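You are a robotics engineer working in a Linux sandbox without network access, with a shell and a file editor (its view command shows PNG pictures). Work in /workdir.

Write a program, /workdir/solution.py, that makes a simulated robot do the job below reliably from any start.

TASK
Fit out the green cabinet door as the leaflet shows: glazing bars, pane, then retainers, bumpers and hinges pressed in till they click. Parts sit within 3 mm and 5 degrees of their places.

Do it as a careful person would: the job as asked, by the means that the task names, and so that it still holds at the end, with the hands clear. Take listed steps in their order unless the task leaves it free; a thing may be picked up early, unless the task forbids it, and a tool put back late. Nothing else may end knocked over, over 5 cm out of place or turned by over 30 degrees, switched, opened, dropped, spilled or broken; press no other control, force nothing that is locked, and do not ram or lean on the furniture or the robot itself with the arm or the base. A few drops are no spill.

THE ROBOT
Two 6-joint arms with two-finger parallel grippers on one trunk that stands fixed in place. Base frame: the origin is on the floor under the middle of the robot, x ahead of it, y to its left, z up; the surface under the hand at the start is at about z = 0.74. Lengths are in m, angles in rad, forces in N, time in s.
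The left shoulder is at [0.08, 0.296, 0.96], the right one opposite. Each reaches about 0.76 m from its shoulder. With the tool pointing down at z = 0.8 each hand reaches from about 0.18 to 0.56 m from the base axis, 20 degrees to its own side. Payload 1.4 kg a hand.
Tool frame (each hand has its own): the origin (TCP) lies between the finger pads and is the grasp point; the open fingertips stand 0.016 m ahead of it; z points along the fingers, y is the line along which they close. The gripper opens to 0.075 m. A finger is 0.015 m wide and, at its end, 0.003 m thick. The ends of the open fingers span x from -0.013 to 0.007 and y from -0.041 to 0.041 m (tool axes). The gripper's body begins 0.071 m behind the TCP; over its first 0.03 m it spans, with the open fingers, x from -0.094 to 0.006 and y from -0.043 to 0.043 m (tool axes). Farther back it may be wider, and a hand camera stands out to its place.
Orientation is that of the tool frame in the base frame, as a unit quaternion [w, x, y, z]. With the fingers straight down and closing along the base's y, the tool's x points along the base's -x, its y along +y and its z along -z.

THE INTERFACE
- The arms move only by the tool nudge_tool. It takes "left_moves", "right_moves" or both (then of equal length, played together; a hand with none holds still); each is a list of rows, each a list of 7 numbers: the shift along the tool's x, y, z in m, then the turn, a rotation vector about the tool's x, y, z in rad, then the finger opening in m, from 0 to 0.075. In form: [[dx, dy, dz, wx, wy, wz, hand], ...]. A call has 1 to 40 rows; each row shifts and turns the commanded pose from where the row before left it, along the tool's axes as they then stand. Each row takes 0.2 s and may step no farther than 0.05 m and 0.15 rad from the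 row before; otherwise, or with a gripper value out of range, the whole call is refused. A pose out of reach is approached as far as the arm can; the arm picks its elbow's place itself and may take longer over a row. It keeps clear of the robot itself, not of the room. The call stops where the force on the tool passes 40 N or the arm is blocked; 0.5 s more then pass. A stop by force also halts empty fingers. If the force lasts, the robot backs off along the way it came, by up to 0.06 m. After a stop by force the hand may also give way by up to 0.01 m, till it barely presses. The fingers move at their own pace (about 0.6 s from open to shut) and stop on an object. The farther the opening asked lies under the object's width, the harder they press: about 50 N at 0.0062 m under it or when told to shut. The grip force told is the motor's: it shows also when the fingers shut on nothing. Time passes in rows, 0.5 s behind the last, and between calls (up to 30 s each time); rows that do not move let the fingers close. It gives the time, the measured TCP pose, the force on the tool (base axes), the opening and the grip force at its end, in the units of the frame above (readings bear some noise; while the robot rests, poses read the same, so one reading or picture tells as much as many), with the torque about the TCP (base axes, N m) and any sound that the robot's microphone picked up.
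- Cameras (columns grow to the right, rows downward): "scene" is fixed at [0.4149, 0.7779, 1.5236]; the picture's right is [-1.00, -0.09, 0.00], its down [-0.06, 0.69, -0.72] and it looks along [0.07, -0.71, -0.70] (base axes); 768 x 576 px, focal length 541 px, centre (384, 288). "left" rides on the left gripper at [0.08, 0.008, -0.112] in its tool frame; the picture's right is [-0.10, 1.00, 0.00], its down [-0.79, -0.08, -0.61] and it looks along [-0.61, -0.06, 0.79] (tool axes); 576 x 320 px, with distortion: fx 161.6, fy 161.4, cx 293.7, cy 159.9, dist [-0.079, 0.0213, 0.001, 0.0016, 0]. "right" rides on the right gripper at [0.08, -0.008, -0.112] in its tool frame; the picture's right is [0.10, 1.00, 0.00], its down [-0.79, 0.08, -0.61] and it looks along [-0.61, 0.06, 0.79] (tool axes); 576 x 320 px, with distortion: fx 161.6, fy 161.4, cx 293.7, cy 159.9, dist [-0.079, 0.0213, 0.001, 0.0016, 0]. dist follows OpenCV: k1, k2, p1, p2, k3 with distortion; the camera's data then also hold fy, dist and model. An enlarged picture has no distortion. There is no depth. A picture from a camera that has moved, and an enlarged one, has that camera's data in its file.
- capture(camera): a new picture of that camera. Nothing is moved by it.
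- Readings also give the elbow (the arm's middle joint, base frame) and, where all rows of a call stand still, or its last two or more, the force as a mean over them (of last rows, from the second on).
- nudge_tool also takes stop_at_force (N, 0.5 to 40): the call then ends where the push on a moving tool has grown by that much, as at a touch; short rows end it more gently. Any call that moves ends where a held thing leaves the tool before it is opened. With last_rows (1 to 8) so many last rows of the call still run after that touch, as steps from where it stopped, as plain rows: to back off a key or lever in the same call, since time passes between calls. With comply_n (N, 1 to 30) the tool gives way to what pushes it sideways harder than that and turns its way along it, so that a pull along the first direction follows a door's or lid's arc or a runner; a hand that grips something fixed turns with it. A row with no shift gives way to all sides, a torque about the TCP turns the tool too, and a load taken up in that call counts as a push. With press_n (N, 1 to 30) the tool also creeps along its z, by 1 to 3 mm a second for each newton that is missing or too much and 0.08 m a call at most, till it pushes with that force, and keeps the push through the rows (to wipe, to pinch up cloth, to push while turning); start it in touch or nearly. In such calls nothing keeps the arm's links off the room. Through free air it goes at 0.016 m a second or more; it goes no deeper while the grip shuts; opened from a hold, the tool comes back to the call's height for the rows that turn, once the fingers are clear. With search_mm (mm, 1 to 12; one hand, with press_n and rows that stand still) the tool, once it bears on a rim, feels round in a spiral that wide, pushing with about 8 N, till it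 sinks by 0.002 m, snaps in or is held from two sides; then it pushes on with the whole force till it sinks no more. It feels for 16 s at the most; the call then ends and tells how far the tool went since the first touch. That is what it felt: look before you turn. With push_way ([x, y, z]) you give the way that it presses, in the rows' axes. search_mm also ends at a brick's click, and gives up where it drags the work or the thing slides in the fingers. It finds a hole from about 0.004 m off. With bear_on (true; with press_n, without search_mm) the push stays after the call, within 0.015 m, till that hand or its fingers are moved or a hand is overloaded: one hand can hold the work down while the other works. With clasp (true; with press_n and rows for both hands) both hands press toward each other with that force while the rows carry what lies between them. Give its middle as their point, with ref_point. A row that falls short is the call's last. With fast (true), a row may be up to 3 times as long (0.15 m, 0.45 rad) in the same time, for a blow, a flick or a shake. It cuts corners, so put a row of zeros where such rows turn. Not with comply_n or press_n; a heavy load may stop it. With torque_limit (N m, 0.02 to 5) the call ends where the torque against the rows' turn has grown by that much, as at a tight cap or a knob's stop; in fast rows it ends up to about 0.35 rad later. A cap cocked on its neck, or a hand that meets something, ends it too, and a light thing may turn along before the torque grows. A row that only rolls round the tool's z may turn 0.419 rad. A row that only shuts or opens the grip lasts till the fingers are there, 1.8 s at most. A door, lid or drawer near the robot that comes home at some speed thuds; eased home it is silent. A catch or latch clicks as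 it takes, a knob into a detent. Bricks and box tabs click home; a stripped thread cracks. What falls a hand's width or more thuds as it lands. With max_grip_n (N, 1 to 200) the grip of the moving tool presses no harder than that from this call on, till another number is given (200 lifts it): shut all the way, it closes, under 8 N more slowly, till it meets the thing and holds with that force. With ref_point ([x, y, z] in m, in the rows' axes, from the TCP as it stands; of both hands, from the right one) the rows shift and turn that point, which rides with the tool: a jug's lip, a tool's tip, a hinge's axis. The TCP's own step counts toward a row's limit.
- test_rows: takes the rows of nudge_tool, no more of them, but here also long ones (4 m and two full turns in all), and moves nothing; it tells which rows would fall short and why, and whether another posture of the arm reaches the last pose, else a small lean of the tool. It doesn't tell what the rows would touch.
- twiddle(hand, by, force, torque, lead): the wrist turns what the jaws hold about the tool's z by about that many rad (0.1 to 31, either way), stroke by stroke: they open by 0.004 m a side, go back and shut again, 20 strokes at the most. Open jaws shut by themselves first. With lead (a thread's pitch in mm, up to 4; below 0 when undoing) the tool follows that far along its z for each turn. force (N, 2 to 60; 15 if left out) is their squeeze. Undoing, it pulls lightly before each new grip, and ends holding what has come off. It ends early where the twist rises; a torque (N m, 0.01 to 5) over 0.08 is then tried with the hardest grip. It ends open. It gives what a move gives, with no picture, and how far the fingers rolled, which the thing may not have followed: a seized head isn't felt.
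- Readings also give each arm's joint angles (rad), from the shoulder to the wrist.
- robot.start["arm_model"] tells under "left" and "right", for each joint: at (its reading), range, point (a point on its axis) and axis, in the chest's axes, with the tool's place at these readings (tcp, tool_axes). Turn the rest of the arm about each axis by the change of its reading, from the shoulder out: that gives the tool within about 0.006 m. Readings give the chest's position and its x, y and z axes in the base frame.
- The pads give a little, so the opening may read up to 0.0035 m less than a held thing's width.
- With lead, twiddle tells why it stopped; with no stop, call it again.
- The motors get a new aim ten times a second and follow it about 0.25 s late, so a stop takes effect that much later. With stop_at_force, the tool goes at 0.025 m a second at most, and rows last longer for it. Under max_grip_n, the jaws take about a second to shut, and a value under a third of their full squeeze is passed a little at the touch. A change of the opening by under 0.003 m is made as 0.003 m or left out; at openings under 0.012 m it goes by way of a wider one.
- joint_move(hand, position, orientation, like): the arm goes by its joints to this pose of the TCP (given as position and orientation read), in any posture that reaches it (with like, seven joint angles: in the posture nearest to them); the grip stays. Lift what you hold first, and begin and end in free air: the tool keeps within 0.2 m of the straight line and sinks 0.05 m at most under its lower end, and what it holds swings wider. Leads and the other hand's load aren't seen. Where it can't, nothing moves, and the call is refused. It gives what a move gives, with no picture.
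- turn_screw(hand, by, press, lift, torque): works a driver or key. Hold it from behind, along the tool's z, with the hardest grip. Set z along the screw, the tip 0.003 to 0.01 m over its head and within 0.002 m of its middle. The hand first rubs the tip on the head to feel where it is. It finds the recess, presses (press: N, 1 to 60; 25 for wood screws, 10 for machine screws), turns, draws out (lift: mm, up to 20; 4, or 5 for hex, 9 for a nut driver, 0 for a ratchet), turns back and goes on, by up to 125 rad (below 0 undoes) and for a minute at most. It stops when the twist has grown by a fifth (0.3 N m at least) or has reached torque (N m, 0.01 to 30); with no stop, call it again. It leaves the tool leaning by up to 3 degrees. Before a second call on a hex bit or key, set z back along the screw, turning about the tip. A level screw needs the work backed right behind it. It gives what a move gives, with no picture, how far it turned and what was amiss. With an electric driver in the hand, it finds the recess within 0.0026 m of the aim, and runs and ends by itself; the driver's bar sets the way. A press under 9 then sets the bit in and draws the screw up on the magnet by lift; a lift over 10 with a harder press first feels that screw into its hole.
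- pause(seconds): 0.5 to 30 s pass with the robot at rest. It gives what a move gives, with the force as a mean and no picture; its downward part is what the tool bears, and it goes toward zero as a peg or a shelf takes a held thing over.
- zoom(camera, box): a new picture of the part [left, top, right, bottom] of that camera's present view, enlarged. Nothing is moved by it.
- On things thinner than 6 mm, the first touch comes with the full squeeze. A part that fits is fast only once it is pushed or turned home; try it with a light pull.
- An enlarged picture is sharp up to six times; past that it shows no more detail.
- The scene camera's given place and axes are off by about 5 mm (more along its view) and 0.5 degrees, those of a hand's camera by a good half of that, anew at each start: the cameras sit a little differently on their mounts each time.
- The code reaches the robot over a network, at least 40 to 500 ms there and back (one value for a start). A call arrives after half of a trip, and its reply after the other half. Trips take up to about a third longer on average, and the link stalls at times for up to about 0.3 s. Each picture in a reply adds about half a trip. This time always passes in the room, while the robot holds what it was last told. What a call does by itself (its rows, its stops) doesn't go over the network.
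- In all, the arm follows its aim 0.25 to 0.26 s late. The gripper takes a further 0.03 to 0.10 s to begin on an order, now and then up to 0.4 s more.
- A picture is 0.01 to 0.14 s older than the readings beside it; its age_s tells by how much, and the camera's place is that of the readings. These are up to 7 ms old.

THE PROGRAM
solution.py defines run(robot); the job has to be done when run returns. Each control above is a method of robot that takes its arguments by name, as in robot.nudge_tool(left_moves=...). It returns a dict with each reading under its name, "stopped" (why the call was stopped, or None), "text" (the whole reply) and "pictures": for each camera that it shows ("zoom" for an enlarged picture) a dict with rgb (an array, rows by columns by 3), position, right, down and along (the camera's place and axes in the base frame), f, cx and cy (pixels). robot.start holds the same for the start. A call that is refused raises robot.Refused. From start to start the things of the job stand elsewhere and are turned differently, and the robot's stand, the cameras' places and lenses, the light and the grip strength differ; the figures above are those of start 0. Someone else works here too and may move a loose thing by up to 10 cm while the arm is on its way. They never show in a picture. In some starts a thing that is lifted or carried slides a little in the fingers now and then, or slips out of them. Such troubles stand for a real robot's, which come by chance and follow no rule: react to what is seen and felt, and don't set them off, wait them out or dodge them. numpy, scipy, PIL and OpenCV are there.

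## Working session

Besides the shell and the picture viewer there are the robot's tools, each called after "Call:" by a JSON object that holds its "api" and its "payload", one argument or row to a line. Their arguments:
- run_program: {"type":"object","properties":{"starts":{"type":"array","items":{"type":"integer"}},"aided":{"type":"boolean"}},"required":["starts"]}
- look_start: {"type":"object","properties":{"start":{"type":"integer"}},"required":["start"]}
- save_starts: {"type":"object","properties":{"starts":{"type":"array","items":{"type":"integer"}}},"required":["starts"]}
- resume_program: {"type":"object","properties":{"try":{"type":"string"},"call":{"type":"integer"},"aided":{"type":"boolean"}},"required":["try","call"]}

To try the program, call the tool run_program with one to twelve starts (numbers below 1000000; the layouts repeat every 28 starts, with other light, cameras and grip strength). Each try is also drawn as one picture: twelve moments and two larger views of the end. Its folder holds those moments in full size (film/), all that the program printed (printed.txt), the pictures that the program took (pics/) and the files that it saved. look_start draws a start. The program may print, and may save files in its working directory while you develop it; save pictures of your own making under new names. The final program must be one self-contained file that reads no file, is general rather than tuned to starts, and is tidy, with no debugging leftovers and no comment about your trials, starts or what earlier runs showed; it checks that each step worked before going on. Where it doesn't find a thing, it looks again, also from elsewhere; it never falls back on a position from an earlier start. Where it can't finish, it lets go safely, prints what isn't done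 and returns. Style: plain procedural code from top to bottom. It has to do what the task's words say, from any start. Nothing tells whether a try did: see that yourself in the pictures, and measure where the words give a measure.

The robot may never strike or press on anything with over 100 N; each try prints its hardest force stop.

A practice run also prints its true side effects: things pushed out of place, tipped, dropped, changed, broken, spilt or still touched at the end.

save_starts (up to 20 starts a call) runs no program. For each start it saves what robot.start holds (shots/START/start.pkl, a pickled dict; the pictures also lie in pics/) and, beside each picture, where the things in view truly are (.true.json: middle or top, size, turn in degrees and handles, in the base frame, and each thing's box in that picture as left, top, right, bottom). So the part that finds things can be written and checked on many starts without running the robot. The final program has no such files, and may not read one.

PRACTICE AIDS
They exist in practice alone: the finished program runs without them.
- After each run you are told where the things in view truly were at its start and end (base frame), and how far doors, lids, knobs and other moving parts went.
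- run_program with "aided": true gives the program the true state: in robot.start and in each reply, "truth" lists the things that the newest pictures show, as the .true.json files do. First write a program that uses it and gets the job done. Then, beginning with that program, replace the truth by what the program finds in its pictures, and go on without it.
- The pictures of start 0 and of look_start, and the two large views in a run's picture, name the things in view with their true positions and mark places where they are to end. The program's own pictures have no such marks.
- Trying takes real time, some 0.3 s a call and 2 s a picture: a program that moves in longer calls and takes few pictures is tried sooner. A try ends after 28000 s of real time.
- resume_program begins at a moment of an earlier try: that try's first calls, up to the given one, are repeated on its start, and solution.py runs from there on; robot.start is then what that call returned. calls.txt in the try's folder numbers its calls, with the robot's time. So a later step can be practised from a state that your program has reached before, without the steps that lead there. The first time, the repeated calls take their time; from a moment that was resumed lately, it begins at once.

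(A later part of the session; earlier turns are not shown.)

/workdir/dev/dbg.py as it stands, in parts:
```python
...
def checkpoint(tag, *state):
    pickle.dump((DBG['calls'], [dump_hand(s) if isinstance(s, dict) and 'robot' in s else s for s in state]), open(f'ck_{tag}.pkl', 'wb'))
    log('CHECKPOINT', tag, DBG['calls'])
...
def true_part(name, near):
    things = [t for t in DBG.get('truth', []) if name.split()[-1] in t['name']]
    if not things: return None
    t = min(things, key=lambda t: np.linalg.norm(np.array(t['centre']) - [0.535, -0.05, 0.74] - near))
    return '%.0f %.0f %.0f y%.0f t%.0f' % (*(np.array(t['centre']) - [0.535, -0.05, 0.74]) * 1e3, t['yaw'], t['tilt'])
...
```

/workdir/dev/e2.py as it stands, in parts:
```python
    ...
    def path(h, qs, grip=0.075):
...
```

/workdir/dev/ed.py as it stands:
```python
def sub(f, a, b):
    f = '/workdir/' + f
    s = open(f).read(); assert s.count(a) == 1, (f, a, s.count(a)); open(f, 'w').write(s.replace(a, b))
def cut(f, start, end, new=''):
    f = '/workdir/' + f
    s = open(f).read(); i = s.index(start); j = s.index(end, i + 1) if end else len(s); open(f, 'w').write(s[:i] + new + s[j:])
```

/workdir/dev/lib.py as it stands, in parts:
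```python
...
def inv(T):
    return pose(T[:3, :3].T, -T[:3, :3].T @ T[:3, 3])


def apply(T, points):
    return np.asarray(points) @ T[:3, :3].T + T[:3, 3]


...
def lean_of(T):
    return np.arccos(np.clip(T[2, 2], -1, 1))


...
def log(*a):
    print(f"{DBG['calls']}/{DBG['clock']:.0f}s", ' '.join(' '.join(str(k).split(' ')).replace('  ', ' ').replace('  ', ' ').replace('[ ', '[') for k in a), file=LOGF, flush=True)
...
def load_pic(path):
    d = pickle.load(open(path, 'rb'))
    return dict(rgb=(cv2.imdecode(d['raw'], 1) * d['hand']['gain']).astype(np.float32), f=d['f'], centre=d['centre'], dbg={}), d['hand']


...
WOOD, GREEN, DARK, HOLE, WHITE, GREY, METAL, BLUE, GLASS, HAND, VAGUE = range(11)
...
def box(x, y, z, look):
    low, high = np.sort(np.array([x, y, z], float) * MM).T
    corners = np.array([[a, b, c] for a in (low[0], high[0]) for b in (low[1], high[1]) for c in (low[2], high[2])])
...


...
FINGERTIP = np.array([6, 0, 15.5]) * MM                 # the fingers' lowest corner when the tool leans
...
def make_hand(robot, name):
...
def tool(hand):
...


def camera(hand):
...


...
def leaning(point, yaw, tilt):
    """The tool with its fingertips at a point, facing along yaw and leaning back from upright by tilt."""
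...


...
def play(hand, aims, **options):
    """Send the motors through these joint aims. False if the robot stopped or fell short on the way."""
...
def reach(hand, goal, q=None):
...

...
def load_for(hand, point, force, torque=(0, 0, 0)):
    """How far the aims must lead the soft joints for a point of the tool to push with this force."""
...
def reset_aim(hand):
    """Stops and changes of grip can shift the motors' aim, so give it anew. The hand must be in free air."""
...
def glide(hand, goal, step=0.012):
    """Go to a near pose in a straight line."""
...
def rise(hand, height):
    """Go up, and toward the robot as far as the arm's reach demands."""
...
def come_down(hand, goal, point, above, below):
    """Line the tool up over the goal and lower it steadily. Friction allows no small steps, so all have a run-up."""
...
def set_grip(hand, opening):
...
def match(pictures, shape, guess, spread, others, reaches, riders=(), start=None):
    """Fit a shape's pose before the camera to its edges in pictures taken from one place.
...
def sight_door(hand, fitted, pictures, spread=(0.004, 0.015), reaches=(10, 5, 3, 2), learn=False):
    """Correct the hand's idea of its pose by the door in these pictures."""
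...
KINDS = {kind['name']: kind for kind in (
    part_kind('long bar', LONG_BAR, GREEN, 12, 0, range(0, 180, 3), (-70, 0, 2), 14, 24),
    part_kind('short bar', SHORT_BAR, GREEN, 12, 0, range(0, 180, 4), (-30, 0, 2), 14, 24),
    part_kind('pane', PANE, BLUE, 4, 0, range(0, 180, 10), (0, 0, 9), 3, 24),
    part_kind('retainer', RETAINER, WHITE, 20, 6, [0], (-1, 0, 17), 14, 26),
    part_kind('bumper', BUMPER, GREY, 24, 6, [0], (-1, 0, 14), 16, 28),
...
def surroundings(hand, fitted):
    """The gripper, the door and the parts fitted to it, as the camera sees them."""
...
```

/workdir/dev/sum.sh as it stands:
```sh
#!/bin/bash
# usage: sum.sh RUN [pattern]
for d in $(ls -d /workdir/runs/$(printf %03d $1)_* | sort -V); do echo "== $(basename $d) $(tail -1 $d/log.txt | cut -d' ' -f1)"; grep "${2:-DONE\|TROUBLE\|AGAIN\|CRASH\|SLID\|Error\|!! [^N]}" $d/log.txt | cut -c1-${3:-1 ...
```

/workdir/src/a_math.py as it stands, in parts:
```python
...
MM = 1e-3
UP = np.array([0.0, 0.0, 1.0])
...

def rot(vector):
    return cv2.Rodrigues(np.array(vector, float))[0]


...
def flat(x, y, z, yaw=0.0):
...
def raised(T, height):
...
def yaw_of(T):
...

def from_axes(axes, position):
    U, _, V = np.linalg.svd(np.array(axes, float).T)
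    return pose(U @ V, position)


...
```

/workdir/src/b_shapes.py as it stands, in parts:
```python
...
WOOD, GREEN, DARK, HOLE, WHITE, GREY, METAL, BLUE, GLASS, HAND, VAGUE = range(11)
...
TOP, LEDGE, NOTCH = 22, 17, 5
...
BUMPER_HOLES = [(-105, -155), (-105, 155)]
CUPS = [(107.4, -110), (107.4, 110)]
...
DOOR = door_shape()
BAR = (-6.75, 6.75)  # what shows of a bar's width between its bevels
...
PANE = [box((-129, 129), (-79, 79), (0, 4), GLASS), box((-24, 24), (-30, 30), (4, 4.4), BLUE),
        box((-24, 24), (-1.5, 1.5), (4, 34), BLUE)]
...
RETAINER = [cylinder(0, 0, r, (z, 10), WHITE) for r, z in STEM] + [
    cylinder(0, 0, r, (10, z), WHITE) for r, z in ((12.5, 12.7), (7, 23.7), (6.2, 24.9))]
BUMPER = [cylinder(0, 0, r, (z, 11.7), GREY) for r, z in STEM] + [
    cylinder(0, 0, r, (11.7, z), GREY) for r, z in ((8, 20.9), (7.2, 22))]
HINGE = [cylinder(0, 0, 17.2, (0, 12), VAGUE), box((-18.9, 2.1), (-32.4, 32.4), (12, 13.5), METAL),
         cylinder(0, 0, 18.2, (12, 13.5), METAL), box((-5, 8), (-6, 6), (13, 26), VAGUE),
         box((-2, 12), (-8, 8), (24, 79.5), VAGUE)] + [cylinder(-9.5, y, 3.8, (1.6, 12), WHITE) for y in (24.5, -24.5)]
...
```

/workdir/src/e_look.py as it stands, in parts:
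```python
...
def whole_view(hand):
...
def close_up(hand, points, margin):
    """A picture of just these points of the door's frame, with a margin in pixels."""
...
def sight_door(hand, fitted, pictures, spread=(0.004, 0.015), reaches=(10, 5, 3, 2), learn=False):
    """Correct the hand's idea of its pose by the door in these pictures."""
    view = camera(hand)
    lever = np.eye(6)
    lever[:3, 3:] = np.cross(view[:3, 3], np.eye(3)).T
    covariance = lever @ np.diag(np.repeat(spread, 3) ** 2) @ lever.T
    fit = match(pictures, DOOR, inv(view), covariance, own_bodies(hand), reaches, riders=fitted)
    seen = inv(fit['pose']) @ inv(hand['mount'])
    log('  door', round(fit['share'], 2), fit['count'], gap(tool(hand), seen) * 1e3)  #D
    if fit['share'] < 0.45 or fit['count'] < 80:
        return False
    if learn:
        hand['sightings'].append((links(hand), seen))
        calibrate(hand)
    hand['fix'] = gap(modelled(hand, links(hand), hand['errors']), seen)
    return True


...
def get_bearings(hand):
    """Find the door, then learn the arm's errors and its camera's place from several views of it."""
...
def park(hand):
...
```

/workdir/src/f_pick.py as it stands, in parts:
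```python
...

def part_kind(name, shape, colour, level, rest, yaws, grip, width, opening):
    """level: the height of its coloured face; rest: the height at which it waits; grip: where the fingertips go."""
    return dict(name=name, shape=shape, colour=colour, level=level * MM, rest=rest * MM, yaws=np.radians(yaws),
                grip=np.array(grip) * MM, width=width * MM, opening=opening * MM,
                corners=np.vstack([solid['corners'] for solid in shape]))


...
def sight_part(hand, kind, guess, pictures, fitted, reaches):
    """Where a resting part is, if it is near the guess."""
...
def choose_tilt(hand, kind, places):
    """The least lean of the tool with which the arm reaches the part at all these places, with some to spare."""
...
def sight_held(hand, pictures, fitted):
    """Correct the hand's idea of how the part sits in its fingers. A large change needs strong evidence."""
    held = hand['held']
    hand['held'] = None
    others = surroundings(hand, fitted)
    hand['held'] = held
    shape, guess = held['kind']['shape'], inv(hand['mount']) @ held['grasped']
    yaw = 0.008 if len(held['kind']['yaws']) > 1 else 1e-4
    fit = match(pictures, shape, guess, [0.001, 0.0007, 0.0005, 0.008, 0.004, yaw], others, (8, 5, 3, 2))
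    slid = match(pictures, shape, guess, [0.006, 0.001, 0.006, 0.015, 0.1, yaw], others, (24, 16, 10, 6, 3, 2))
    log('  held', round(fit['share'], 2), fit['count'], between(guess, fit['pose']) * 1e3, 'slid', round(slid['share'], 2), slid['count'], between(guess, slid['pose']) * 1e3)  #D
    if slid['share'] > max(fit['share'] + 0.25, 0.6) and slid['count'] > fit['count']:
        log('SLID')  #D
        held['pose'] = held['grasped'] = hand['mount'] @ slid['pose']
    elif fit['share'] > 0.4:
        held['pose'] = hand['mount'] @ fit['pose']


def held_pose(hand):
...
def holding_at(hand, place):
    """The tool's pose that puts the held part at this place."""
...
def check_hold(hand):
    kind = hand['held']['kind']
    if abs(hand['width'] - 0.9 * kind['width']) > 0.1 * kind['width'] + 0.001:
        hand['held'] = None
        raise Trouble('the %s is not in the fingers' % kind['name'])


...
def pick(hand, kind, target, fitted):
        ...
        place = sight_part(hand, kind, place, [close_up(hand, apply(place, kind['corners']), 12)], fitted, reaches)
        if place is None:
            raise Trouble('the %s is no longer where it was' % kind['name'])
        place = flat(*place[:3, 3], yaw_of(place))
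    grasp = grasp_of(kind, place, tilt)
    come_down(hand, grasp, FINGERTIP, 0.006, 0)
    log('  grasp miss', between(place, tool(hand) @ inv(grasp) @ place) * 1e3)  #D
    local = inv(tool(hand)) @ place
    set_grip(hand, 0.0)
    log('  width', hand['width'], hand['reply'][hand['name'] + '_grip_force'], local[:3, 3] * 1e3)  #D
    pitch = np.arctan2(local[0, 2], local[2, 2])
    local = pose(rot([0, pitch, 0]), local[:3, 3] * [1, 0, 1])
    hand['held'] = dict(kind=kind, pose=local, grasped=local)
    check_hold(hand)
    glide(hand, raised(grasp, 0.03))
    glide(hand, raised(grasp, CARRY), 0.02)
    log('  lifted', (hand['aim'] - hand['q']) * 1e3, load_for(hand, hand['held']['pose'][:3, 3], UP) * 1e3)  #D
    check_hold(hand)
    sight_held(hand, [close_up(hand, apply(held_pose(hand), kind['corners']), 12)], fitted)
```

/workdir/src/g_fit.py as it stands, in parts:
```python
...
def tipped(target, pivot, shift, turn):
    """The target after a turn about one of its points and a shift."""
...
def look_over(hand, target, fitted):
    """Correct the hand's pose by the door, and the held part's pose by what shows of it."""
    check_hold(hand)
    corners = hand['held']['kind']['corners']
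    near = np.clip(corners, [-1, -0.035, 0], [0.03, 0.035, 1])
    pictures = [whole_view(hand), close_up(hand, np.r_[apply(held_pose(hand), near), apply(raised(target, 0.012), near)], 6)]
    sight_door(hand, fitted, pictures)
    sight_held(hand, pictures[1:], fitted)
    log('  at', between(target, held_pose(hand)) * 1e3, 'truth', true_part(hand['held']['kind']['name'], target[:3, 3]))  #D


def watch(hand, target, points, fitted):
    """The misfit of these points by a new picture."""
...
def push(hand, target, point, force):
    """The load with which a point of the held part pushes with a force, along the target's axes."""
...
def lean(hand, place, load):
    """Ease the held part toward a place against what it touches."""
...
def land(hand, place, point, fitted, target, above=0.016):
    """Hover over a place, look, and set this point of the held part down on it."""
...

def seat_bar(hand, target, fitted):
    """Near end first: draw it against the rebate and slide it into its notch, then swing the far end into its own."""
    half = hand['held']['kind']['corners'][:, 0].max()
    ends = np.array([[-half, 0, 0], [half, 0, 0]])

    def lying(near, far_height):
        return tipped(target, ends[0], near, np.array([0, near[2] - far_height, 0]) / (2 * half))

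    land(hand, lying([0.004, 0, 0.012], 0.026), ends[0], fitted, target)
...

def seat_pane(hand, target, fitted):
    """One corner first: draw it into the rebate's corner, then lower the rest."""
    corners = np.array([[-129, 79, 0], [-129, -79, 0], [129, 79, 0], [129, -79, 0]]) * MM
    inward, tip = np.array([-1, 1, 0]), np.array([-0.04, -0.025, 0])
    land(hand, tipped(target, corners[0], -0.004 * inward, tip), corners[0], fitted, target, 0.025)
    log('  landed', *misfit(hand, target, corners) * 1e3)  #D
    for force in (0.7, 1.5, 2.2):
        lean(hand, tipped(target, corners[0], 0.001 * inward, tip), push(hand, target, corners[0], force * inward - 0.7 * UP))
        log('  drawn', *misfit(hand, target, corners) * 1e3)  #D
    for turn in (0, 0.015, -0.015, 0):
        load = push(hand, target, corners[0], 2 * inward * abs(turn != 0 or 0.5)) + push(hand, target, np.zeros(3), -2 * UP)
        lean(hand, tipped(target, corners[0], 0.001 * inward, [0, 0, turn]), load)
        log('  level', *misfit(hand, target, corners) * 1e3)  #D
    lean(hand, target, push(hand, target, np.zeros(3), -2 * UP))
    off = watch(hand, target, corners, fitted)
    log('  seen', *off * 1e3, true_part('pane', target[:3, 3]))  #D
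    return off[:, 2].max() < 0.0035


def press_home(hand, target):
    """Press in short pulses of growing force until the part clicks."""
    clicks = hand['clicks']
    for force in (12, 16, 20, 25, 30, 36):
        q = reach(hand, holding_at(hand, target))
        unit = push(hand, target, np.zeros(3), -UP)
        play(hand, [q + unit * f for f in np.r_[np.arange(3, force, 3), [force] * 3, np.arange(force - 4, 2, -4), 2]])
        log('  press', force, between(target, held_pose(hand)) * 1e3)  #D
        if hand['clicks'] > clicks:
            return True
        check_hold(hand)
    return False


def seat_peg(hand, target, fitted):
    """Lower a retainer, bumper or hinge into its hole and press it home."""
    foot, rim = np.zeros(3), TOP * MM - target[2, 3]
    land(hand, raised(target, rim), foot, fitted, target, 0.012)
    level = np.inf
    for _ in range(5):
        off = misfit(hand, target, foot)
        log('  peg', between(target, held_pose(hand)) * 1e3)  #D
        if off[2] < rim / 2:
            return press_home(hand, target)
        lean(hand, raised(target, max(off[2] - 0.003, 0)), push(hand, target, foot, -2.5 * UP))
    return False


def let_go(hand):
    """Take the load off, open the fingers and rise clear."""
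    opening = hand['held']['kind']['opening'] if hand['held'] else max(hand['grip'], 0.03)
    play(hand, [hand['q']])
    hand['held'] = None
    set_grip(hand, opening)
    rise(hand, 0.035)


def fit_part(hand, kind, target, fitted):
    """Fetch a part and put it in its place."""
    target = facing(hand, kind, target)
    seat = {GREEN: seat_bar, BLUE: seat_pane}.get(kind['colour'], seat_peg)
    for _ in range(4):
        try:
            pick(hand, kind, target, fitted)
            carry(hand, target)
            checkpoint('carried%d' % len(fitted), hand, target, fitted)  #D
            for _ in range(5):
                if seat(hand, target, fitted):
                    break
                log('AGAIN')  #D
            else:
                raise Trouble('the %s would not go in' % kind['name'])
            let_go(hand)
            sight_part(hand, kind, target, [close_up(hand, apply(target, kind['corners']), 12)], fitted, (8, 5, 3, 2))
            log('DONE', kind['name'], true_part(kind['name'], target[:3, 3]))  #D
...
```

```bash
cd /workdir; cat > dev/t4.py <<'E'
import sys; sys.path.insert(0,'/workdir/dev')
from lib import *
import lib
def bar(kind,w,c,top):
    B=(-w,w)
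    if kind=='long bar':
        return [box((-129.5+c, 129.5-c), B, (0, 6), GREEN)] + [box(x, B, (c, top), GREEN) for x in ((-129.5, -48.6), (-33.4, 33.4), (48.6, 129.5))]
    return [box((-79.5, 79.5), B, (6, top), GREEN)] + [box(x, B, (c, top), GREEN) for x in ((-79.5, -7.6), (7.6, 79.5))]+ [box(x, B, (0, 6), GREEN) for x in ((-79.5+c, -7.6), (7.6, 79.5-c))]
import re,glob
S=[]
for r in sorted(glob.glob('/workdir/runs/018_*')):
    L=open(r+'/log.txt').read().split('\n'); kind=None; first=False
    for i,l in enumerate(L):
        if 'PICK' in l: kind=' '.join(l.split()[2:4]); first=True
        m=re.match(r'(\d+)/.*at \[.*truth (\S+) (\S+) (\S+) y\S+ t(\d+)',l)
        if m and first and 'bar' in kind:
            first=False; n=int(m[1]); p0,h=load_pic(f'{r}/my/{n-1:04d}.pkl'); p,h=load_pic(f'{r}/my/{n:04d}.pkl'); h['held']['kind']=KINDS[kind]; sight_door(h,[],[p0,p])
            S.append((kind,p,h,np.array([float(k) for k in m.groups()[1:]])))
print(len(S))
for w,c,top in ((6.75,.01,12),(7,.01,12),(7,1,12),(7,1.5,12),(7,2,12),(6.85,1,12),(6.85,1.5,12),(6.85,1.5,11.7)):
    out=[]
    for kind,p,h,tr in S:
        held=h['held']; h['held']=None; o=surroundings(h,[]); h['held']=held
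        g=inv(h['mount'])@held['grasped']
        f=match([p],bar(kind,w,c,top),g,[0.006, 0.001, 0.006, 0.015, 0.1, .008],o,(16,10,6,3,2))
        T=camera(h)@f['pose']; e=apply(T,[0,0,.006])*1e3-tr[:3]+[0,0,0]
        out.append(f"{kind[0]} {f['share']:.2f} {e@T[:3,0]:.1f} {e[2]:.1f} {np.degrees(lean_of(T))-tr[3]:.1f}")
    print(w,c,top,' | '.join(sorted(out)))
E
python3 dev/t4.py
```

```text
9
6.75 0.01 12 l 0.84 -0.9 0.1 -0.8 | l 0.87 -0.8 0.4 -0.5 | l 0.91 1.3 -0.5 0.1 | l 0.93 0.5 -0.4 0.4 | s 0.55 3.5 4.7 4.9 | s 0.56 4.2 4.6 4.6 | s 0.63 5.0 0.4 2.8 | s 0.70 2.4 6.9 5.7 | s 0.71 2.6 11.0 8.0
7 0.01 12 l 0.86 2.0 -0.5 0.1 | l 0.88 1.5 0.1 0.0 | l 0.92 3.2 -0.9 1.3 | l 0.96 3.6 -0.6 0.8 | s 0.60 4.1 4.9 4.8 | s 0.64 6.1 -0.3 2.5 | s 0.68 4.0 3.5 3.9 | s 0.73 3.7 8.7 6.7 | s 0.80 5.1 -0.8 2.0
7 1 12 l 0.84 3.1 -0.9 1.2 | l 0.96 1.4 -0.6 -0.1 | l 0.99 1.1 0.0 0.0 | l 0.99 2.7 -0.6 0.8 | s 0.55 2.1 1.3 1.7 | s 0.63 2.3 -0.0 0.9 | s 0.72 1.8 5.2 3.8 | s 0.72 3.6 -2.6 -0.0 | s 0.79 3.4 -4.1 -1.1
7 1.5 12 l 0.86 3.1 -0.9 1.2 | l 0.91 0.6 -4.0 -1.8 | l 0.93 0.7 0.1 0.1 | l 0.97 2.1 -0.5 0.8 | s 0.54 1.8 -0.9 0.1 | s 0.61 1.9 -2.2 -0.7 | s 0.65 2.5 -3.3 -1.0 | s 0.67 0.7 3.8 2.6 | s 0.82 3.1 -5.6 -2.3
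7 2 12 l 0.86 3.1 -0.9 1.2 | l 0.88 2.7 -0.6 0.8 | l 0.89 1.8 -0.5 0.1 | l 0.93 0.2 0.2 0.2 | s 0.54 0.7 -2.2 -1.1 | s 0.57 1.1 -3.8 -2.1 | s 0.64 -0.4 2.5 1.5 | s 0.66 1.4 -4.3 -2.1 | s 0.77 2.1 -6.5 -3.5
6.85 1 12 l 0.96 1.1 -0.7 0.6 | l 0.97 0.4 -0.2 -0.4 | l 0.99 0.4 0.3 -0.3 | l 0.99 1.2 -0.2 0.5 | s 0.62 1.0 3.2 2.7 | s 0.64 2.6 -0.9 0.7 | s 0.68 1.1 1.9 1.9 | s 0.70 0.4 7.3 4.9 | s 0.86 2.2 -1.8 -0.2
6.85 1.5 12 l 0.88 1.4 -0.7 0.7 | l 0.97 -0.6 -0.2 -0.7 | l 0.97 0.8 -0.2 0.6 | l 1.00 -0.5 0.3 -0.3 | s 0.58 0.5 0.9 1.0 | s 0.64 0.6 -0.1 0.4 | s 0.65 1.4 -2.0 -0.5 | s 0.70 -0.2 5.4 3.5 | s 0.79 1.5 -3.3 -1.6
6.85 1.5 11.7 l 0.87 1.3 -0.4 0.7 | l 0.89 -0.1 0.0 -0.6 | l 0.94 -0.7 0.7 -0.2 | l 0.96 0.4 0.1 0.6 | s 0.49 -0.1 -0.4 -0.3 | s 0.56 0.2 -1.8 -1.1 | s 0.66 -1.3 4.0 2.2 | s 0.68 0.3 -2.4 -1.3 | s 0.81 1.2 -4.0 -2.4
```

```bash
cd /workdir; python3 - <<'E'
import sys; sys.path.insert(0,'dev')
from ed import *
cut('src/b_shapes.py','BAR = (','PANE =','''BAR = (-6.85, 6.85)  # what shows of a bar's width between its bevels
LONG_BAR = [box((-128, 128), BAR, (0, 6), GREEN)] + [
    box(x, BAR, (1.5, 12), GREEN) for x in ((-129.5, -48.6), (-33.4, 33.4), (48.6, 129.5))]
SHORT_BAR = [box((-79.5, 79.5), BAR, (6, 12), GREEN)] + [
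    box((s * 7.6, s * x), BAR, (z, 12), GREEN) for s in (1, -1) for x, z in ((78, 0), (79.5, 1.5))]
''')
sub('src/a_math.py','''def from_axes(''','''def spread_about(point, spreads):
    """The covariance of a step whose turn is about a point other than the origin."""
    lever = np.eye(6)
    lever[:3, 3:] = np.cross(point, np.eye(3)).T
    return lever @ np.diag(np.square(spreads)) @ lever.T


def from_axes(''')
cut('src/e_look.py','    lever = np.eye(6)','    fit = match(pictures, DOOR','''    covariance = spread_about(view[:3, 3], np.repeat(spread, 3))
''')
f='src/f_pick.py'
cut(f,'def part_kind','CARRY =','''def part_kind(name, shape, colour, level, rest, yaws, grip, width, opening, wobble, squeeze=0):
    """level: the height of its coloured face; rest: the height at which it waits; grip: where the fingertips go;
    wobble: by how much it may roll, pitch and yaw as it is gripped."""
    return dict(name=name, shape=shape, colour=colour, level=level * MM, rest=rest * MM, yaws=np.radians(yaws),
                grip=np.array(grip) * MM, width=width * MM, opening=opening * MM, wobble=np.array(wobble) * 1e-3,
                squeeze=squeeze * MM, corners=np.vstack([solid['corners'] for solid in shape]))


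KINDS = {kind['name']: kind for kind in (
    part_kind('long bar', LONG_BAR, GREEN, 12, 0, range(0, 180, 3), (-70, 0, 2), 14, 23, (8, 6, 8)),
    part_kind('short bar', SHORT_BAR, GREEN, 12, 0, range(0, 180, 4), (-30, 0, 2), 14, 23, (8, 6, 8)),
    part_kind('pane', PANE, BLUE, 4, 0, range(0, 180, 10), (0, 0, 9), 3, 24, (8, 6, 8)),
    part_kind('retainer', RETAINER, WHITE, 20, 6, [0], (0, 0, 14), 14, 20, (80, 30, 0.1)),
    part_kind('bumper', BUMPER, GREY, 24, 6, [0], (0, 0, 12.5), 16, 26, (60, 30, 0.1)),
    part_kind('hinge', HINGE, METAL, 13.5, 0, range(0, 360, 12), (4, 0, 45), 18, 30, (10, 10, 10)))}
''')
cut(f,"    shape, guess = held['kind']","    log('  held'",'''    kind, guess = held['kind'], inv(hand['mount']) @ held['grasped']
    pivot, wobble = kind['grip'] + 0.005 * UP, kind['wobble']
    fit = match(pictures, kind['shape'], guess, spread_about(pivot, [0.001, 0.0007, 0.0005, *wobble]), others, (10, 6, 3, 2))
    slid = match(pictures, kind['shape'], guess, spread_about(pivot, [0.006, 0.001, 0.003, *wobble + [0, 0.1, 0]]), others,
                 (24, 16, 10, 6, 3, 2))
''')
sub(f,"set_grip(hand, 0.0)","set_grip(hand, kind['squeeze'])")
sub(f,"""    sight_held(hand, [close_up(hand, apply(held_pose(hand), kind['corners']), 12)], fitted)
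""","""    sight_held(hand, [close_up(hand, apply(held_pose(hand), kind['corners']), 12)], fitted)
    log('  up', apply(held_pose(hand), centre_of(kind)) * 1e3, round(np.degrees(lean_of(held_pose(hand)))), 'truth', true_part(kind['name'], held_pose(hand)[:3, 3]))  #D
""")
sub(f,"if abs(hand['width'] - 0.9 * kind['width']) > 0.1 * kind['width'] + 0.001:","if not 0.7 * kind['width'] - 0.001 < hand['width'] < kind['width'] + 0.002:")
f='src/g_fit.py'
sub(f,"true_part(hand['held']['kind']['name'], target[:3, 3]))","true_part(hand['held']['kind']['name'], held_pose(hand)[:3, 3]), 'est', apply(held_pose(hand), centre_of(hand['held']['kind'])) * 1e3, round(np.degrees(lean_of(held_pose(hand)))))")
cut(f,'def seat_bar','def seat_pane','''def work_in(hand, target, fitted, point, depth, weight, spots, stance):
    """Rub a point of the held part to and fro under a light weight, from spot to spot, till it has sunk to the depth.

    stance gives the part's place and any further load for the point's height and the number of the rub.
    """
    free = np.abs(spots).max(0) > 0
    spots, spot, way, grade, level = list(np.array(spots) * MM), None, np.zeros(2), 0, np.inf
    for rub in range(24):
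        off = watch(hand, target, point, fitted)
        log('  work', grade * way, off * 1e3, true_part(hand['held']['kind']['name'], held_pose(hand)[:3, 3]))  #D
        if off[2] < depth:
            return True
        if off[2] < level - 0.0015:
            grade = 0
        elif spot is not None and way @ (spot - off[:2]) > 0 and grade < 1.9:
            grade = max(grade + 0.25, 0.75)
        elif spots:
            spot = -MM * unit(off[:2] * free) if spot is None else spots.pop(0)
            way, grade = unit((spot - off[:2]) * free), 0.75
        else:
            break
        level = off[2]
        place, load = stance(max(level - 0.002, 0), rub if grade else 0)
        lean(hand, place, load + push(hand, target, point, weight * np.r_[grade * way, -1]))
    return False


def seat_bar(hand, target, fitted):
    """Near end first: draw it against the rebate and slide it into its notch, then swing the far end into its own."""
    kind = hand['held']['kind']
    far = np.array([kind['corners'][:, 0].max(), 0, 0])
    near, spots = -far, [(0, 2), (0, -2.5), (0, 4), (0, -4)]

    def lying(x, near_height, far_height):
        return tipped(target, near, [x, 0, near_height], [0, (near_height - far_height) / (2 * far[0]), 0])

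    def near_down(height, rub):
        return lying(-0.001, height, 0.026), push(hand, target, near, [-0.8, 0, 0])

    def far_down(height, rub):
        draw = 2 if rub % 2 and height < 0.013 else -0.7
        return lying(0, 0, height), push(hand, target, near, [draw, 0, -2.2])

    land(hand, lying(0.004, 0.012, 0.026), near, fitted, target)
    if not (work_in(hand, target, fitted, near, 0.003, 2.2, spots, near_down)
            and work_in(hand, target, fitted, far, 0.003, 0.1 / far[0], spots, far_down)):
        return False
    if kind['name'] == 'long bar':
        # The short bars will lie against the near rebate, so their laps want this bar on the near side of its play.
        lean(hand, target, push(hand, target, kind['grip'], -UP) + push(hand, target, np.zeros(3), [0, -2.5, 0]))
    lean(hand, target, push(hand, target, kind['grip'], -3 * UP))
    off = watch(hand, target, np.array([near, far, kind['grip']]), fitted)
    log('  seated', *off * 1e3, true_part('bar', target[:3, 3]))  #D
    return off[:2, 2].max() < 0.004 and off[2, 2] < 0.0018


''')
cut(f,'def press_home','def let_go','''def seat_peg(hand, target, fitted):
    """Lower a retainer, bumper or hinge into its hole, as far as it goes freely."""
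    foot, rim = np.zeros(3), TOP * MM - target[2, 3]
    spots = [(2.5, 0), (-2.5, 0), (0, 2), (0, -2), (4.5, 0), (-4.5, 0)]

    def upright(height, rub):
        return target @ flat(0, 0, height, 0.025 * np.sin(rub * np.pi / 2)), 0

    land(hand, raised(target, rim), foot, fitted, target, 0.012)
    return work_in(hand, target, fitted, foot, rim / 2, 2, spots, upright)


def press_home(hand, home, point):
    """Press down with a point of the tool, in short pulses of growing force, until the part clicks."""
    clicks = hand['clicks']
    for force in (12, 16, 20, 25, 30, 36):
        q, load = reach(hand, home), load_for(hand, point, -UP)
        play(hand, [q + load * f for f in np.r_[np.arange(3, force, 3), [force] * 3, np.arange(force - 4, 2, -4), 2]])
        log('  press', force, (apply(tool(hand), point) - apply(home, point)) * 1e3)  #D
        if hand['clicks'] > clicks:
            return True
    return False


def press_on_top(hand, kind, target, fitted):
    """Press a retainer or bumper home with the shut fingertips."""
    top = apply(target, kind['corners'][:, 2].max() * UP)
    home = leaning(top, yaw_of(target), choose_tilt(hand, kind, [target]))
    hand['grip'] = 0.0
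    glide(hand, raised(home, 0.03))
    reset_aim(hand)
    glide(hand, raised(home, 0.016))
    sight_door(hand, fitted, [whole_view(hand), close_up(hand, apply(target, kind['corners']), 25)])
    come_down(hand, raised(home, 0.003), FINGERTIP, 0.009, 0.003)
    log('  poke', (apply(tool(hand), FINGERTIP) - top) * 1e3, true_part(kind['name'], target[:3, 3]))  #D
    clicked = press_home(hand, home, FINGERTIP)
    rise(hand, 0.03)
    return clicked


''')
sub(f,'''            let_go(hand)
            sight_part(''','''            if kind['name'] == 'hinge':
                press_home(hand, holding_at(hand, target), hand['held']['pose'][:3, 3])
            let_go(hand)
            if kind['rest']:
                press_on_top(hand, kind, target, fitted)
            sight_part(''')
sub('src/a_math.py','''def rot(vector)''','''def unit(vector):
    return vector / (np.linalg.norm(vector) + 1e-12)


def rot(vector)''')
E
cat >> dev/dbg.py <<'E'
def centre_of(kind):
    c = kind['corners']; return (c.min(0) + c.max(0)) / 2
E
cat > dev/e14.py <<'E'
def run(robot):
    left, right = make_hand(robot, 'left'), make_hand(robot, 'right')
    fitted = []
    try:
        park(right); get_bearings(left)
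        R, B = KINDS['retainer'], KINDS['bumper']
        V = [dict(R), dict(R, squeeze=0.011), dict(R, grip=np.array([3, 0, 14]) * MM), dict(R, squeeze=0.011, grip=np.array([-2, 0, 14]) * MM)]
        for k, (x, y) in zip(V, [(0, -137), (87, 0), (0, 137), (-87, 0)]):
            fit_part(left, k, flat(x * MM, y * MM, 0.012), fitted)
        for k, (x, y) in zip([B, dict(B, squeeze=0.013)], BUMPER_HOLES):
            fit_part(left, k, flat(x * MM, y * MM, 0.0103), fitted)
        checkpoint('bumpers', left, right, fitted)
        fit_part(left, KINDS['hinge'], flat(*np.array(CUPS[1]) * MM, 0.010), fitted)
        park(left)
    except Exception:
        import traceback; log('CRASH', traceback.format_exc()[-600:])
E
python3 dev/build.py dev dev/e14.py
```

```text
1222 lines
```

Call:
{"api": "run_program", "payload": {
  "starts": [0,3,14],
  "aided": true
}}

```text
start 0: the program ran to its end; ended at 370 s after 230 calls; force stops 0; side effects: door bumper0 is still touched; picture: runs/019_start0/film.png
truly, at the start (base frame, m): long glazing bar middle [0.542, 0.179, 0.746], turned -3.0 degrees; short glazing bar middle [0.529, 0.218, 0.746], turned -91.0 degrees; short glazing bar middle [0.45, 0.289, 0.746], turned -86.0 degrees; clear pane middle [0.542, -0.391, 0.757], turned -24.0 degrees; glass retainer middle [0.396, 0.443, 0.758], turned -108.0 degrees; glass retainer middle [0.445, 0.426, 0.758], turned -108.0 degrees; glass retainer middle [0.495, 0.41, 0.758], turned -108.0 degrees; glass retainer middle [0.381, 0.397, 0.758], turned -108.0 degrees; stem bumper middle [0.43, 0.381, 0.757], turned -108.0 degrees; stem bumper middle [0.48, 0.365, 0.757], turned -108.0 degrees; cup hinge middle [0.655, 0.258, 0.78], turned -116.0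 degrees; cup hinge middle [0.592, 0.398, 0.78], turned -95.0 degrees; fittings block middle [0.438, 0.404, 0.748], turned -108.0 degrees; green door frame middle [0.535, -0.05, 0.751], turned -90.0 degrees
truly, at the end (base frame, m): long glazing bar middle [0.542, 0.179, 0.746], turned -3.0 degrees; short glazing bar middle [0.529, 0.218, 0.746], turned -91.0 degrees; short glazing bar middle [0.45, 0.289, 0.746], turned -86.0 degrees; clear pane middle [0.542, -0.391, 0.757], turned -24.0 degrees; glass retainer middle [0.622, -0.051, 0.764], turned -122.0 degrees; glass retainer middle [0.535, 0.087, 0.765], turned -151.0 degrees; glass retainer middle [0.448, -0.051, 0.765], turned -165.0 degrees; glass retainer middle [0.536, -0.188, 0.766], turned 117.0 degrees; stem bumper middle [0.426, 0.38, 0.856], turned -108.0 degrees; stem bumper middle [0.477, 0.365, 0.757], turned -108.0 degrees; cup hinge middle [0.655, 0.258, 0.78], turned -116.0 degrees; cup hinge middle [0.592, 0.398, 0.78], turned -95.0 degrees; fittings block middle [0.435, 0.403, 0.748], turned -108.0 degrees

start 3: the program ran to its end; ended at 418 s after 224 calls; force stops 0; side effects: door bumper0 is still touched; picture: runs/019_start3/film.png
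truly, at the start (base frame, m): long glazing bar middle [0.521, 0.196, 0.746], turned -2.0 degrees; short glazing bar middle [0.516, 0.152, 0.746], turned -90.0 degrees; short glazing bar middle [0.457, 0.291, 0.746], turned -85.0 degrees; clear pane middle [0.436, -0.38, 0.757], turned -5.0 degrees; glass retainer middle [0.39, 0.399, 0.758], turned -92.0 degrees; glass retainer middle [0.442, 0.398, 0.758], turned -92.0 degrees; glass retainer middle [0.494, 0.396, 0.758], turned -92.0 degrees; glass retainer middle [0.388, 0.352, 0.758], turned -92.0 degrees; stem bumper middle [0.44, 0.35, 0.757], turned -92.0 degrees; stem bumper middle [0.492, 0.348, 0.757], turned -92.0 degrees; cup hinge middle [0.711, 0.226, 0.78], turned -79.0 degrees; cup hinge middle [0.61, 0.361, 0.78], turned -91.0 degrees; green door frame middle [0.535, -0.05, 0.751], turned -90.0 degrees; fittings block middle [0.441, 0.374, 0.748], turned -92.0 degrees
truly, at the end (base frame, m): long glazing bar middle [0.521, 0.196, 0.746], turned -2.0 degrees; short glazing bar middle [0.516, 0.152, 0.746], turned -90.0 degrees; short glazing bar middle [0.457, 0.291, 0.746], turned -85.0 degrees; clear pane middle [0.436, -0.38, 0.757], turned -5.0 degrees; glass retainer middle [0.623, -0.051, 0.766], turned -143.0 degrees; glass retainer middle [0.536, 0.086, 0.765], turned -134.0 degrees; glass retainer middle [0.448, -0.05, 0.765], turned -135.0 degrees; glass retainer middle [0.535, -0.187, 0.766], turned -141.0 degrees; stem bumper middle [0.433, 0.355, 0.856], turned -90.0 degrees; stem bumper middle [0.487, 0.351, 0.757], turned -92.0 degrees; cup hinge middle [0.711, 0.226, 0.78], turned -79.0 degrees; cup hinge middle [0.61, 0.361, 0.78], turned -91.0 degrees; fittings block middle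 [0.437, 0.376, 0.748], turned -92.0 degrees; green door frame middle [0.535, -0.051, 0.751], turned -90.0 degrees

start 14: the program ran to its end; ended at 405 s after 225 calls; force stops 0; side effects: door bumper0 is still touched; picture: runs/019_start14/film.png
truly, at the start (base frame, m): long glazing bar middle [0.471, 0.196, 0.746], turned 2.0 degrees; short glazing bar middle [0.554, 0.238, 0.746], turned -93.0 degrees; short glazing bar middle [0.476, 0.288, 0.746], turned -96.0 degrees; clear pane middle [0.645, -0.394, 0.757], turned -29.0 degrees; glass retainer middle [0.458, 0.429, 0.758], turned -106.0 degrees; glass retainer middle [0.508, 0.415, 0.758], turned -106.0 degrees; glass retainer middle [0.558, 0.401, 0.758], turned -106.0 degrees; glass retainer middle [0.445, 0.383, 0.758], turned -106.0 degrees; stem bumper middle [0.495, 0.369, 0.757], turned -106.0 degrees; stem bumper middle [0.545, 0.355, 0.757], turned -106.0 degrees; cup hinge middle [0.691, 0.283, 0.78], turned -93.0 degrees; cup hinge middle [0.647, 0.398, 0.78], turned -71.0 degrees; fittings block middle [0.501, 0.392, 0.748], turned -106.0 degrees; green door frame middle [0.535, -0.05, 0.751], turned -90.0 degrees
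truly, at the end (base frame, m): long glazing bar middle [0.471, 0.196, 0.746], turned 2.0 degrees; short glazing bar middle [0.554, 0.238, 0.746], turned -93.0 degrees; clear pane middle [0.645, -0.394, 0.757], turned -29.0 degrees; glass retainer middle [0.621, -0.049, 0.766], turned -170.0 degrees; glass retainer middle [0.534, 0.088, 0.765], turned -153.0 degrees; glass retainer middle [0.447, -0.049, 0.765], turned -158.0 degrees; glass retainer middle [0.534, -0.186, 0.765], turned -166.0 degrees; stem bumper middle [0.489, 0.366, 0.855], turned -103.0 degrees; stem bumper middle [0.539, 0.355, 0.757], turned -103.0 degrees; cup hinge middle [0.691, 0.283, 0.78], turned -93.0 degrees; cup hinge middle [0.647, 0.398, 0.78], turned -71.0 degrees; fittings block middle [0.494, 0.39, 0.748], turned -103.0 degrees; green door frame middle [0.534, -0.049, 0.751], turned -90.0 degrees
```

```bash
cd /workdir; dev/sum.sh 19 'DONE\|TROUBLE\|AGAIN\|CRASH\|SLID\|Error\|!!\| up \|width\|poke' 100
```

```text
== 019_start0 
30/44s TROUBLE the retainer is no longer where it was
45/71s  width 0.0122 49.1 [18.3 -0.3 23. ]
48/74s  up [-157.7 449.4 121.6] 1 truth -156 447 119 y-109 t1
72/110s  poke [2. -0.8 3.9] 0 -137 26 y-176 t0
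76/122s  !! stopped in row 11 (left hand): the arm was blocked (hand on something outside); the comm
77/126s  !! stopped in row 12 (left hand): the arm was blocked (hand on something outside); the comm
78/128s  !! stopped in row 12 (left hand): the arm was blocked (hand on something outside); the comm
80/130s DONE retainer 1 -138 26 y117 t0
94/156s  width 0.0129 8.6 [17.9 -0.8 23.4]
97/159s  up [-143.1 493.8 119.2] 1 truth -143 493 117 y-110 t1
119/192s  poke [2. 0.1 3.6] 87 -1 26 y-160 t0
123/204s  !! stopped in row 11 (left hand): the arm was blocked (hand on something outside); the com
124/207s  !! stopped in row 12 (left hand): the arm was blocked (hand on something outside); the com
125/210s  !! stopped in row 12 (left hand): the arm was blocked (hand on something outside); the com
127/212s DONE retainer 88 -1 24 y-122 t0
141/236s  width 0.0113 50.1 [16.6 -0.6 26.6]
144/239s  up [-95.3 477.1 115.7] 2 truth -95 475 115 y-106 t2
172/276s  poke [3.6 -0.3 4.2] 0 137 26 y-151 t0
173/279s  !! None ['heard: snap']
175/280s DONE retainer 0 137 25 y-151 t0
185/297s  width 0.0129 8.9 [9. -0. 32.]
188/300s  up [-41.3 463.1 112.8] 0 truth -42 461 113 y-108 t0
207/327s  poke [-0.8 0.9 3.3] -86 -1 26 y-165 t0
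211/341s  !! None ['heard: snap']
213/342s DONE retainer -87 -1 25 y-165 t0
226/365s  width 0.0145 49.8 [15.7 -0.5 24.6]
229/368s SLID
229/368s  up [-107.1 431.9 115.1] 8 truth -109 430 116 y-108 t0
230/370s TROUBLE a pose is out of reach
230/370s CRASH  * MM, 0.0103), fitted)
== 019_start3 
34/60s  width 0.0122 55.3 [15.1 0.4 24.5]
37/64s  up [-151.9 402.2 123.1] 1 truth -150 405 123 y-88 t1
65/111s  poke [1.9 -1.3 4.7] 0 -137 26 y-144 t0
70/128s  !! stopped in row 12 (left hand): the arm was blocked (hand on something outside); the comm
71/132s  !! stopped in row 12 (left hand): the arm was blocked (hand on something outside); the comm
73/134s DONE retainer 0 -138 26 y-141 t0
86/161s  width 0.0125 8.3 [13.7 0.5 25.5]
89/164s SLID
89/164s  up [-148.1 453. 120.2] 2 truth -146 455 119 y-92 t2
110/201s  poke [2.6 -1.5 6.8] 88 -1 26 y-143 t0
115/218s  !! stopped in row 13 (left hand): the arm was blocked (hand on something outside); the com
116/222s  !! stopped in row 13 (left hand): the arm was blocked (hand on something outside); the com
118/224s DONE retainer 88 -1 26 y-143 t0
129/246s  width 0.0118 54.8 [17.4 0.6 26. ]
132/249s  up [-101.6 449.3 117.5] 1 truth -100 451 116 y-92 t1
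158/290s  poke [2.4 -0.2 3.3] 0 136 26 y-133 t0
162/304s  !! None ['heard: snap']
164/306s DONE retainer 1 136 25 y-134 t0
175/327s  width 0.0125 8.9 [11. 0.1 28.6]
178/331s  up [-47.7 449.8 117.4] 2 truth -46 450 116 y-91 t0
202/370s  poke [0.8 -0.8 2.1] -87 0 26 y-136 t0
207/388s  !! None ['heard: snap']
209/390s DONE retainer -87 0 25 y-135 t0
220/412s  width 0.0138 54.9 [17. 0.4 25.7]
223/416s SLID
223/416s  up [-105.1 402.9 115.2] 2 truth -103 405 116 y-90 t0
224/418s TROUBLE a pose is out of reach
224/418s CRASH  * MM, 0.0103), fitted)
== 019_start14 
34/60s  width 0.0122 59.7 [16.8 0.3 24.9]
37/63s  up [-94.7 434.3 118.3] 0 truth -93 433 117 y-106 t0
58/98s  poke [0.6 -1. 3.4] 0 -137 26 y-165 t0
61/109s  !! None ['heard: snap']
63/111s DONE retainer -1 -137 25 y-167 t0
76/138s  width 0.0127 11.0 [16.6 -0.6 24.5]
79/142s  up [-81.2 478.8 119.7] 1 truth -79 477 118 y-107 t0
95/169s  poke [0.5 -0.4 2. ] 87 0 26 y-158 t0
100/186s  !! stopped in row 11 (left hand): the arm was blocked (hand on something outside); the com
101/189s  !! stopped in row 12 (left hand): the arm was blocked (hand on something outside); the com
103/191s DONE retainer 86 1 26 y-170 t0
114/212s  width 0.0 46.1 [17.4 0. 26.1]
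114/212s TROUBLE the retainer is not in the fingers
131/240s  width 0.0117 60.3 [17.7 0.3 26.8]
134/244s  up [-37.4 463.3 115.4] 1 truth -36 461 113 y-108 t1
159/281s  poke [-1.4 1. 2.6] 0 138 26 y-153 t0
164/300s  !! None ['heard: snap']
166/302s DONE retainer -1 138 25 y-153 t0
179/325s  width 0.0127 10.7 [13.7 -0.4 30.5]
182/328s  up [13.7 453.3 114.5] 2 truth 15 451 113 y-103 t1
206/367s  poke [1.5 -0.8 4. ] -88 1 26 y-158 t0
209/376s  !! None ['heard: snap']
211/378s DONE retainer -88 1 25 y-158 t0
221/399s  width 0.0148 59.8 [13.6 -0.3 26.6]
224/403s SLID
224/403s  up [-44.4 417.9 113.7] 8 truth -46 416 115 y-103 t0
225/404s TROUBLE a pose is out of reach
225/404s CRASH  * MM, 0.0103), fitted)
```

```bash
cd /workdir; ls; ls src dev runs | head -120; wc -l src/*
```

```text
dev
pics
runs
shots
solution.py
src
start0
dev:
build.py
cal.pkl
cal2.pkl
dbg.py
e1.py
e10.py
e11.py
e12.py
e13.py
e14.py
e2.py
e3.py
e4.py
e5.py
e6.py
e7.py
e8.py
e9.py
ed.py
kin.py
lib.py
mont.py
raw.py
sum.sh
t1.py
t2.py
t3.py
t4.py
t5.py
vis.py

runs:
002_start0
003_start0
004_start0
004_start17
004_start18
005_start0
006_start0
007_start0
008_start0
008_start13
008_start14
008_start17
008_start18
009_start0
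009_start13
010_start0
010_start14
011_start14
012_start14
013_start0
013_start14
014_start0
015_start0
015_start14
015_start3
016_start14
017_start3
018_start0
018_start14
018_start3
018_start7
019_start0
019_start14
019_start3

src:
a_math.py
b_shapes.py
c_arm.py
d_see.py
e_look.py
f_pick.py
g_fit.py
   90 src/a_math.py
   80 src/b_shapes.py
  258 src/c_arm.py
  201 src/d_see.py
  145 src/e_look.py
  153 src/f_pick.py
  207 src/g_fit.py
 1134 total
```

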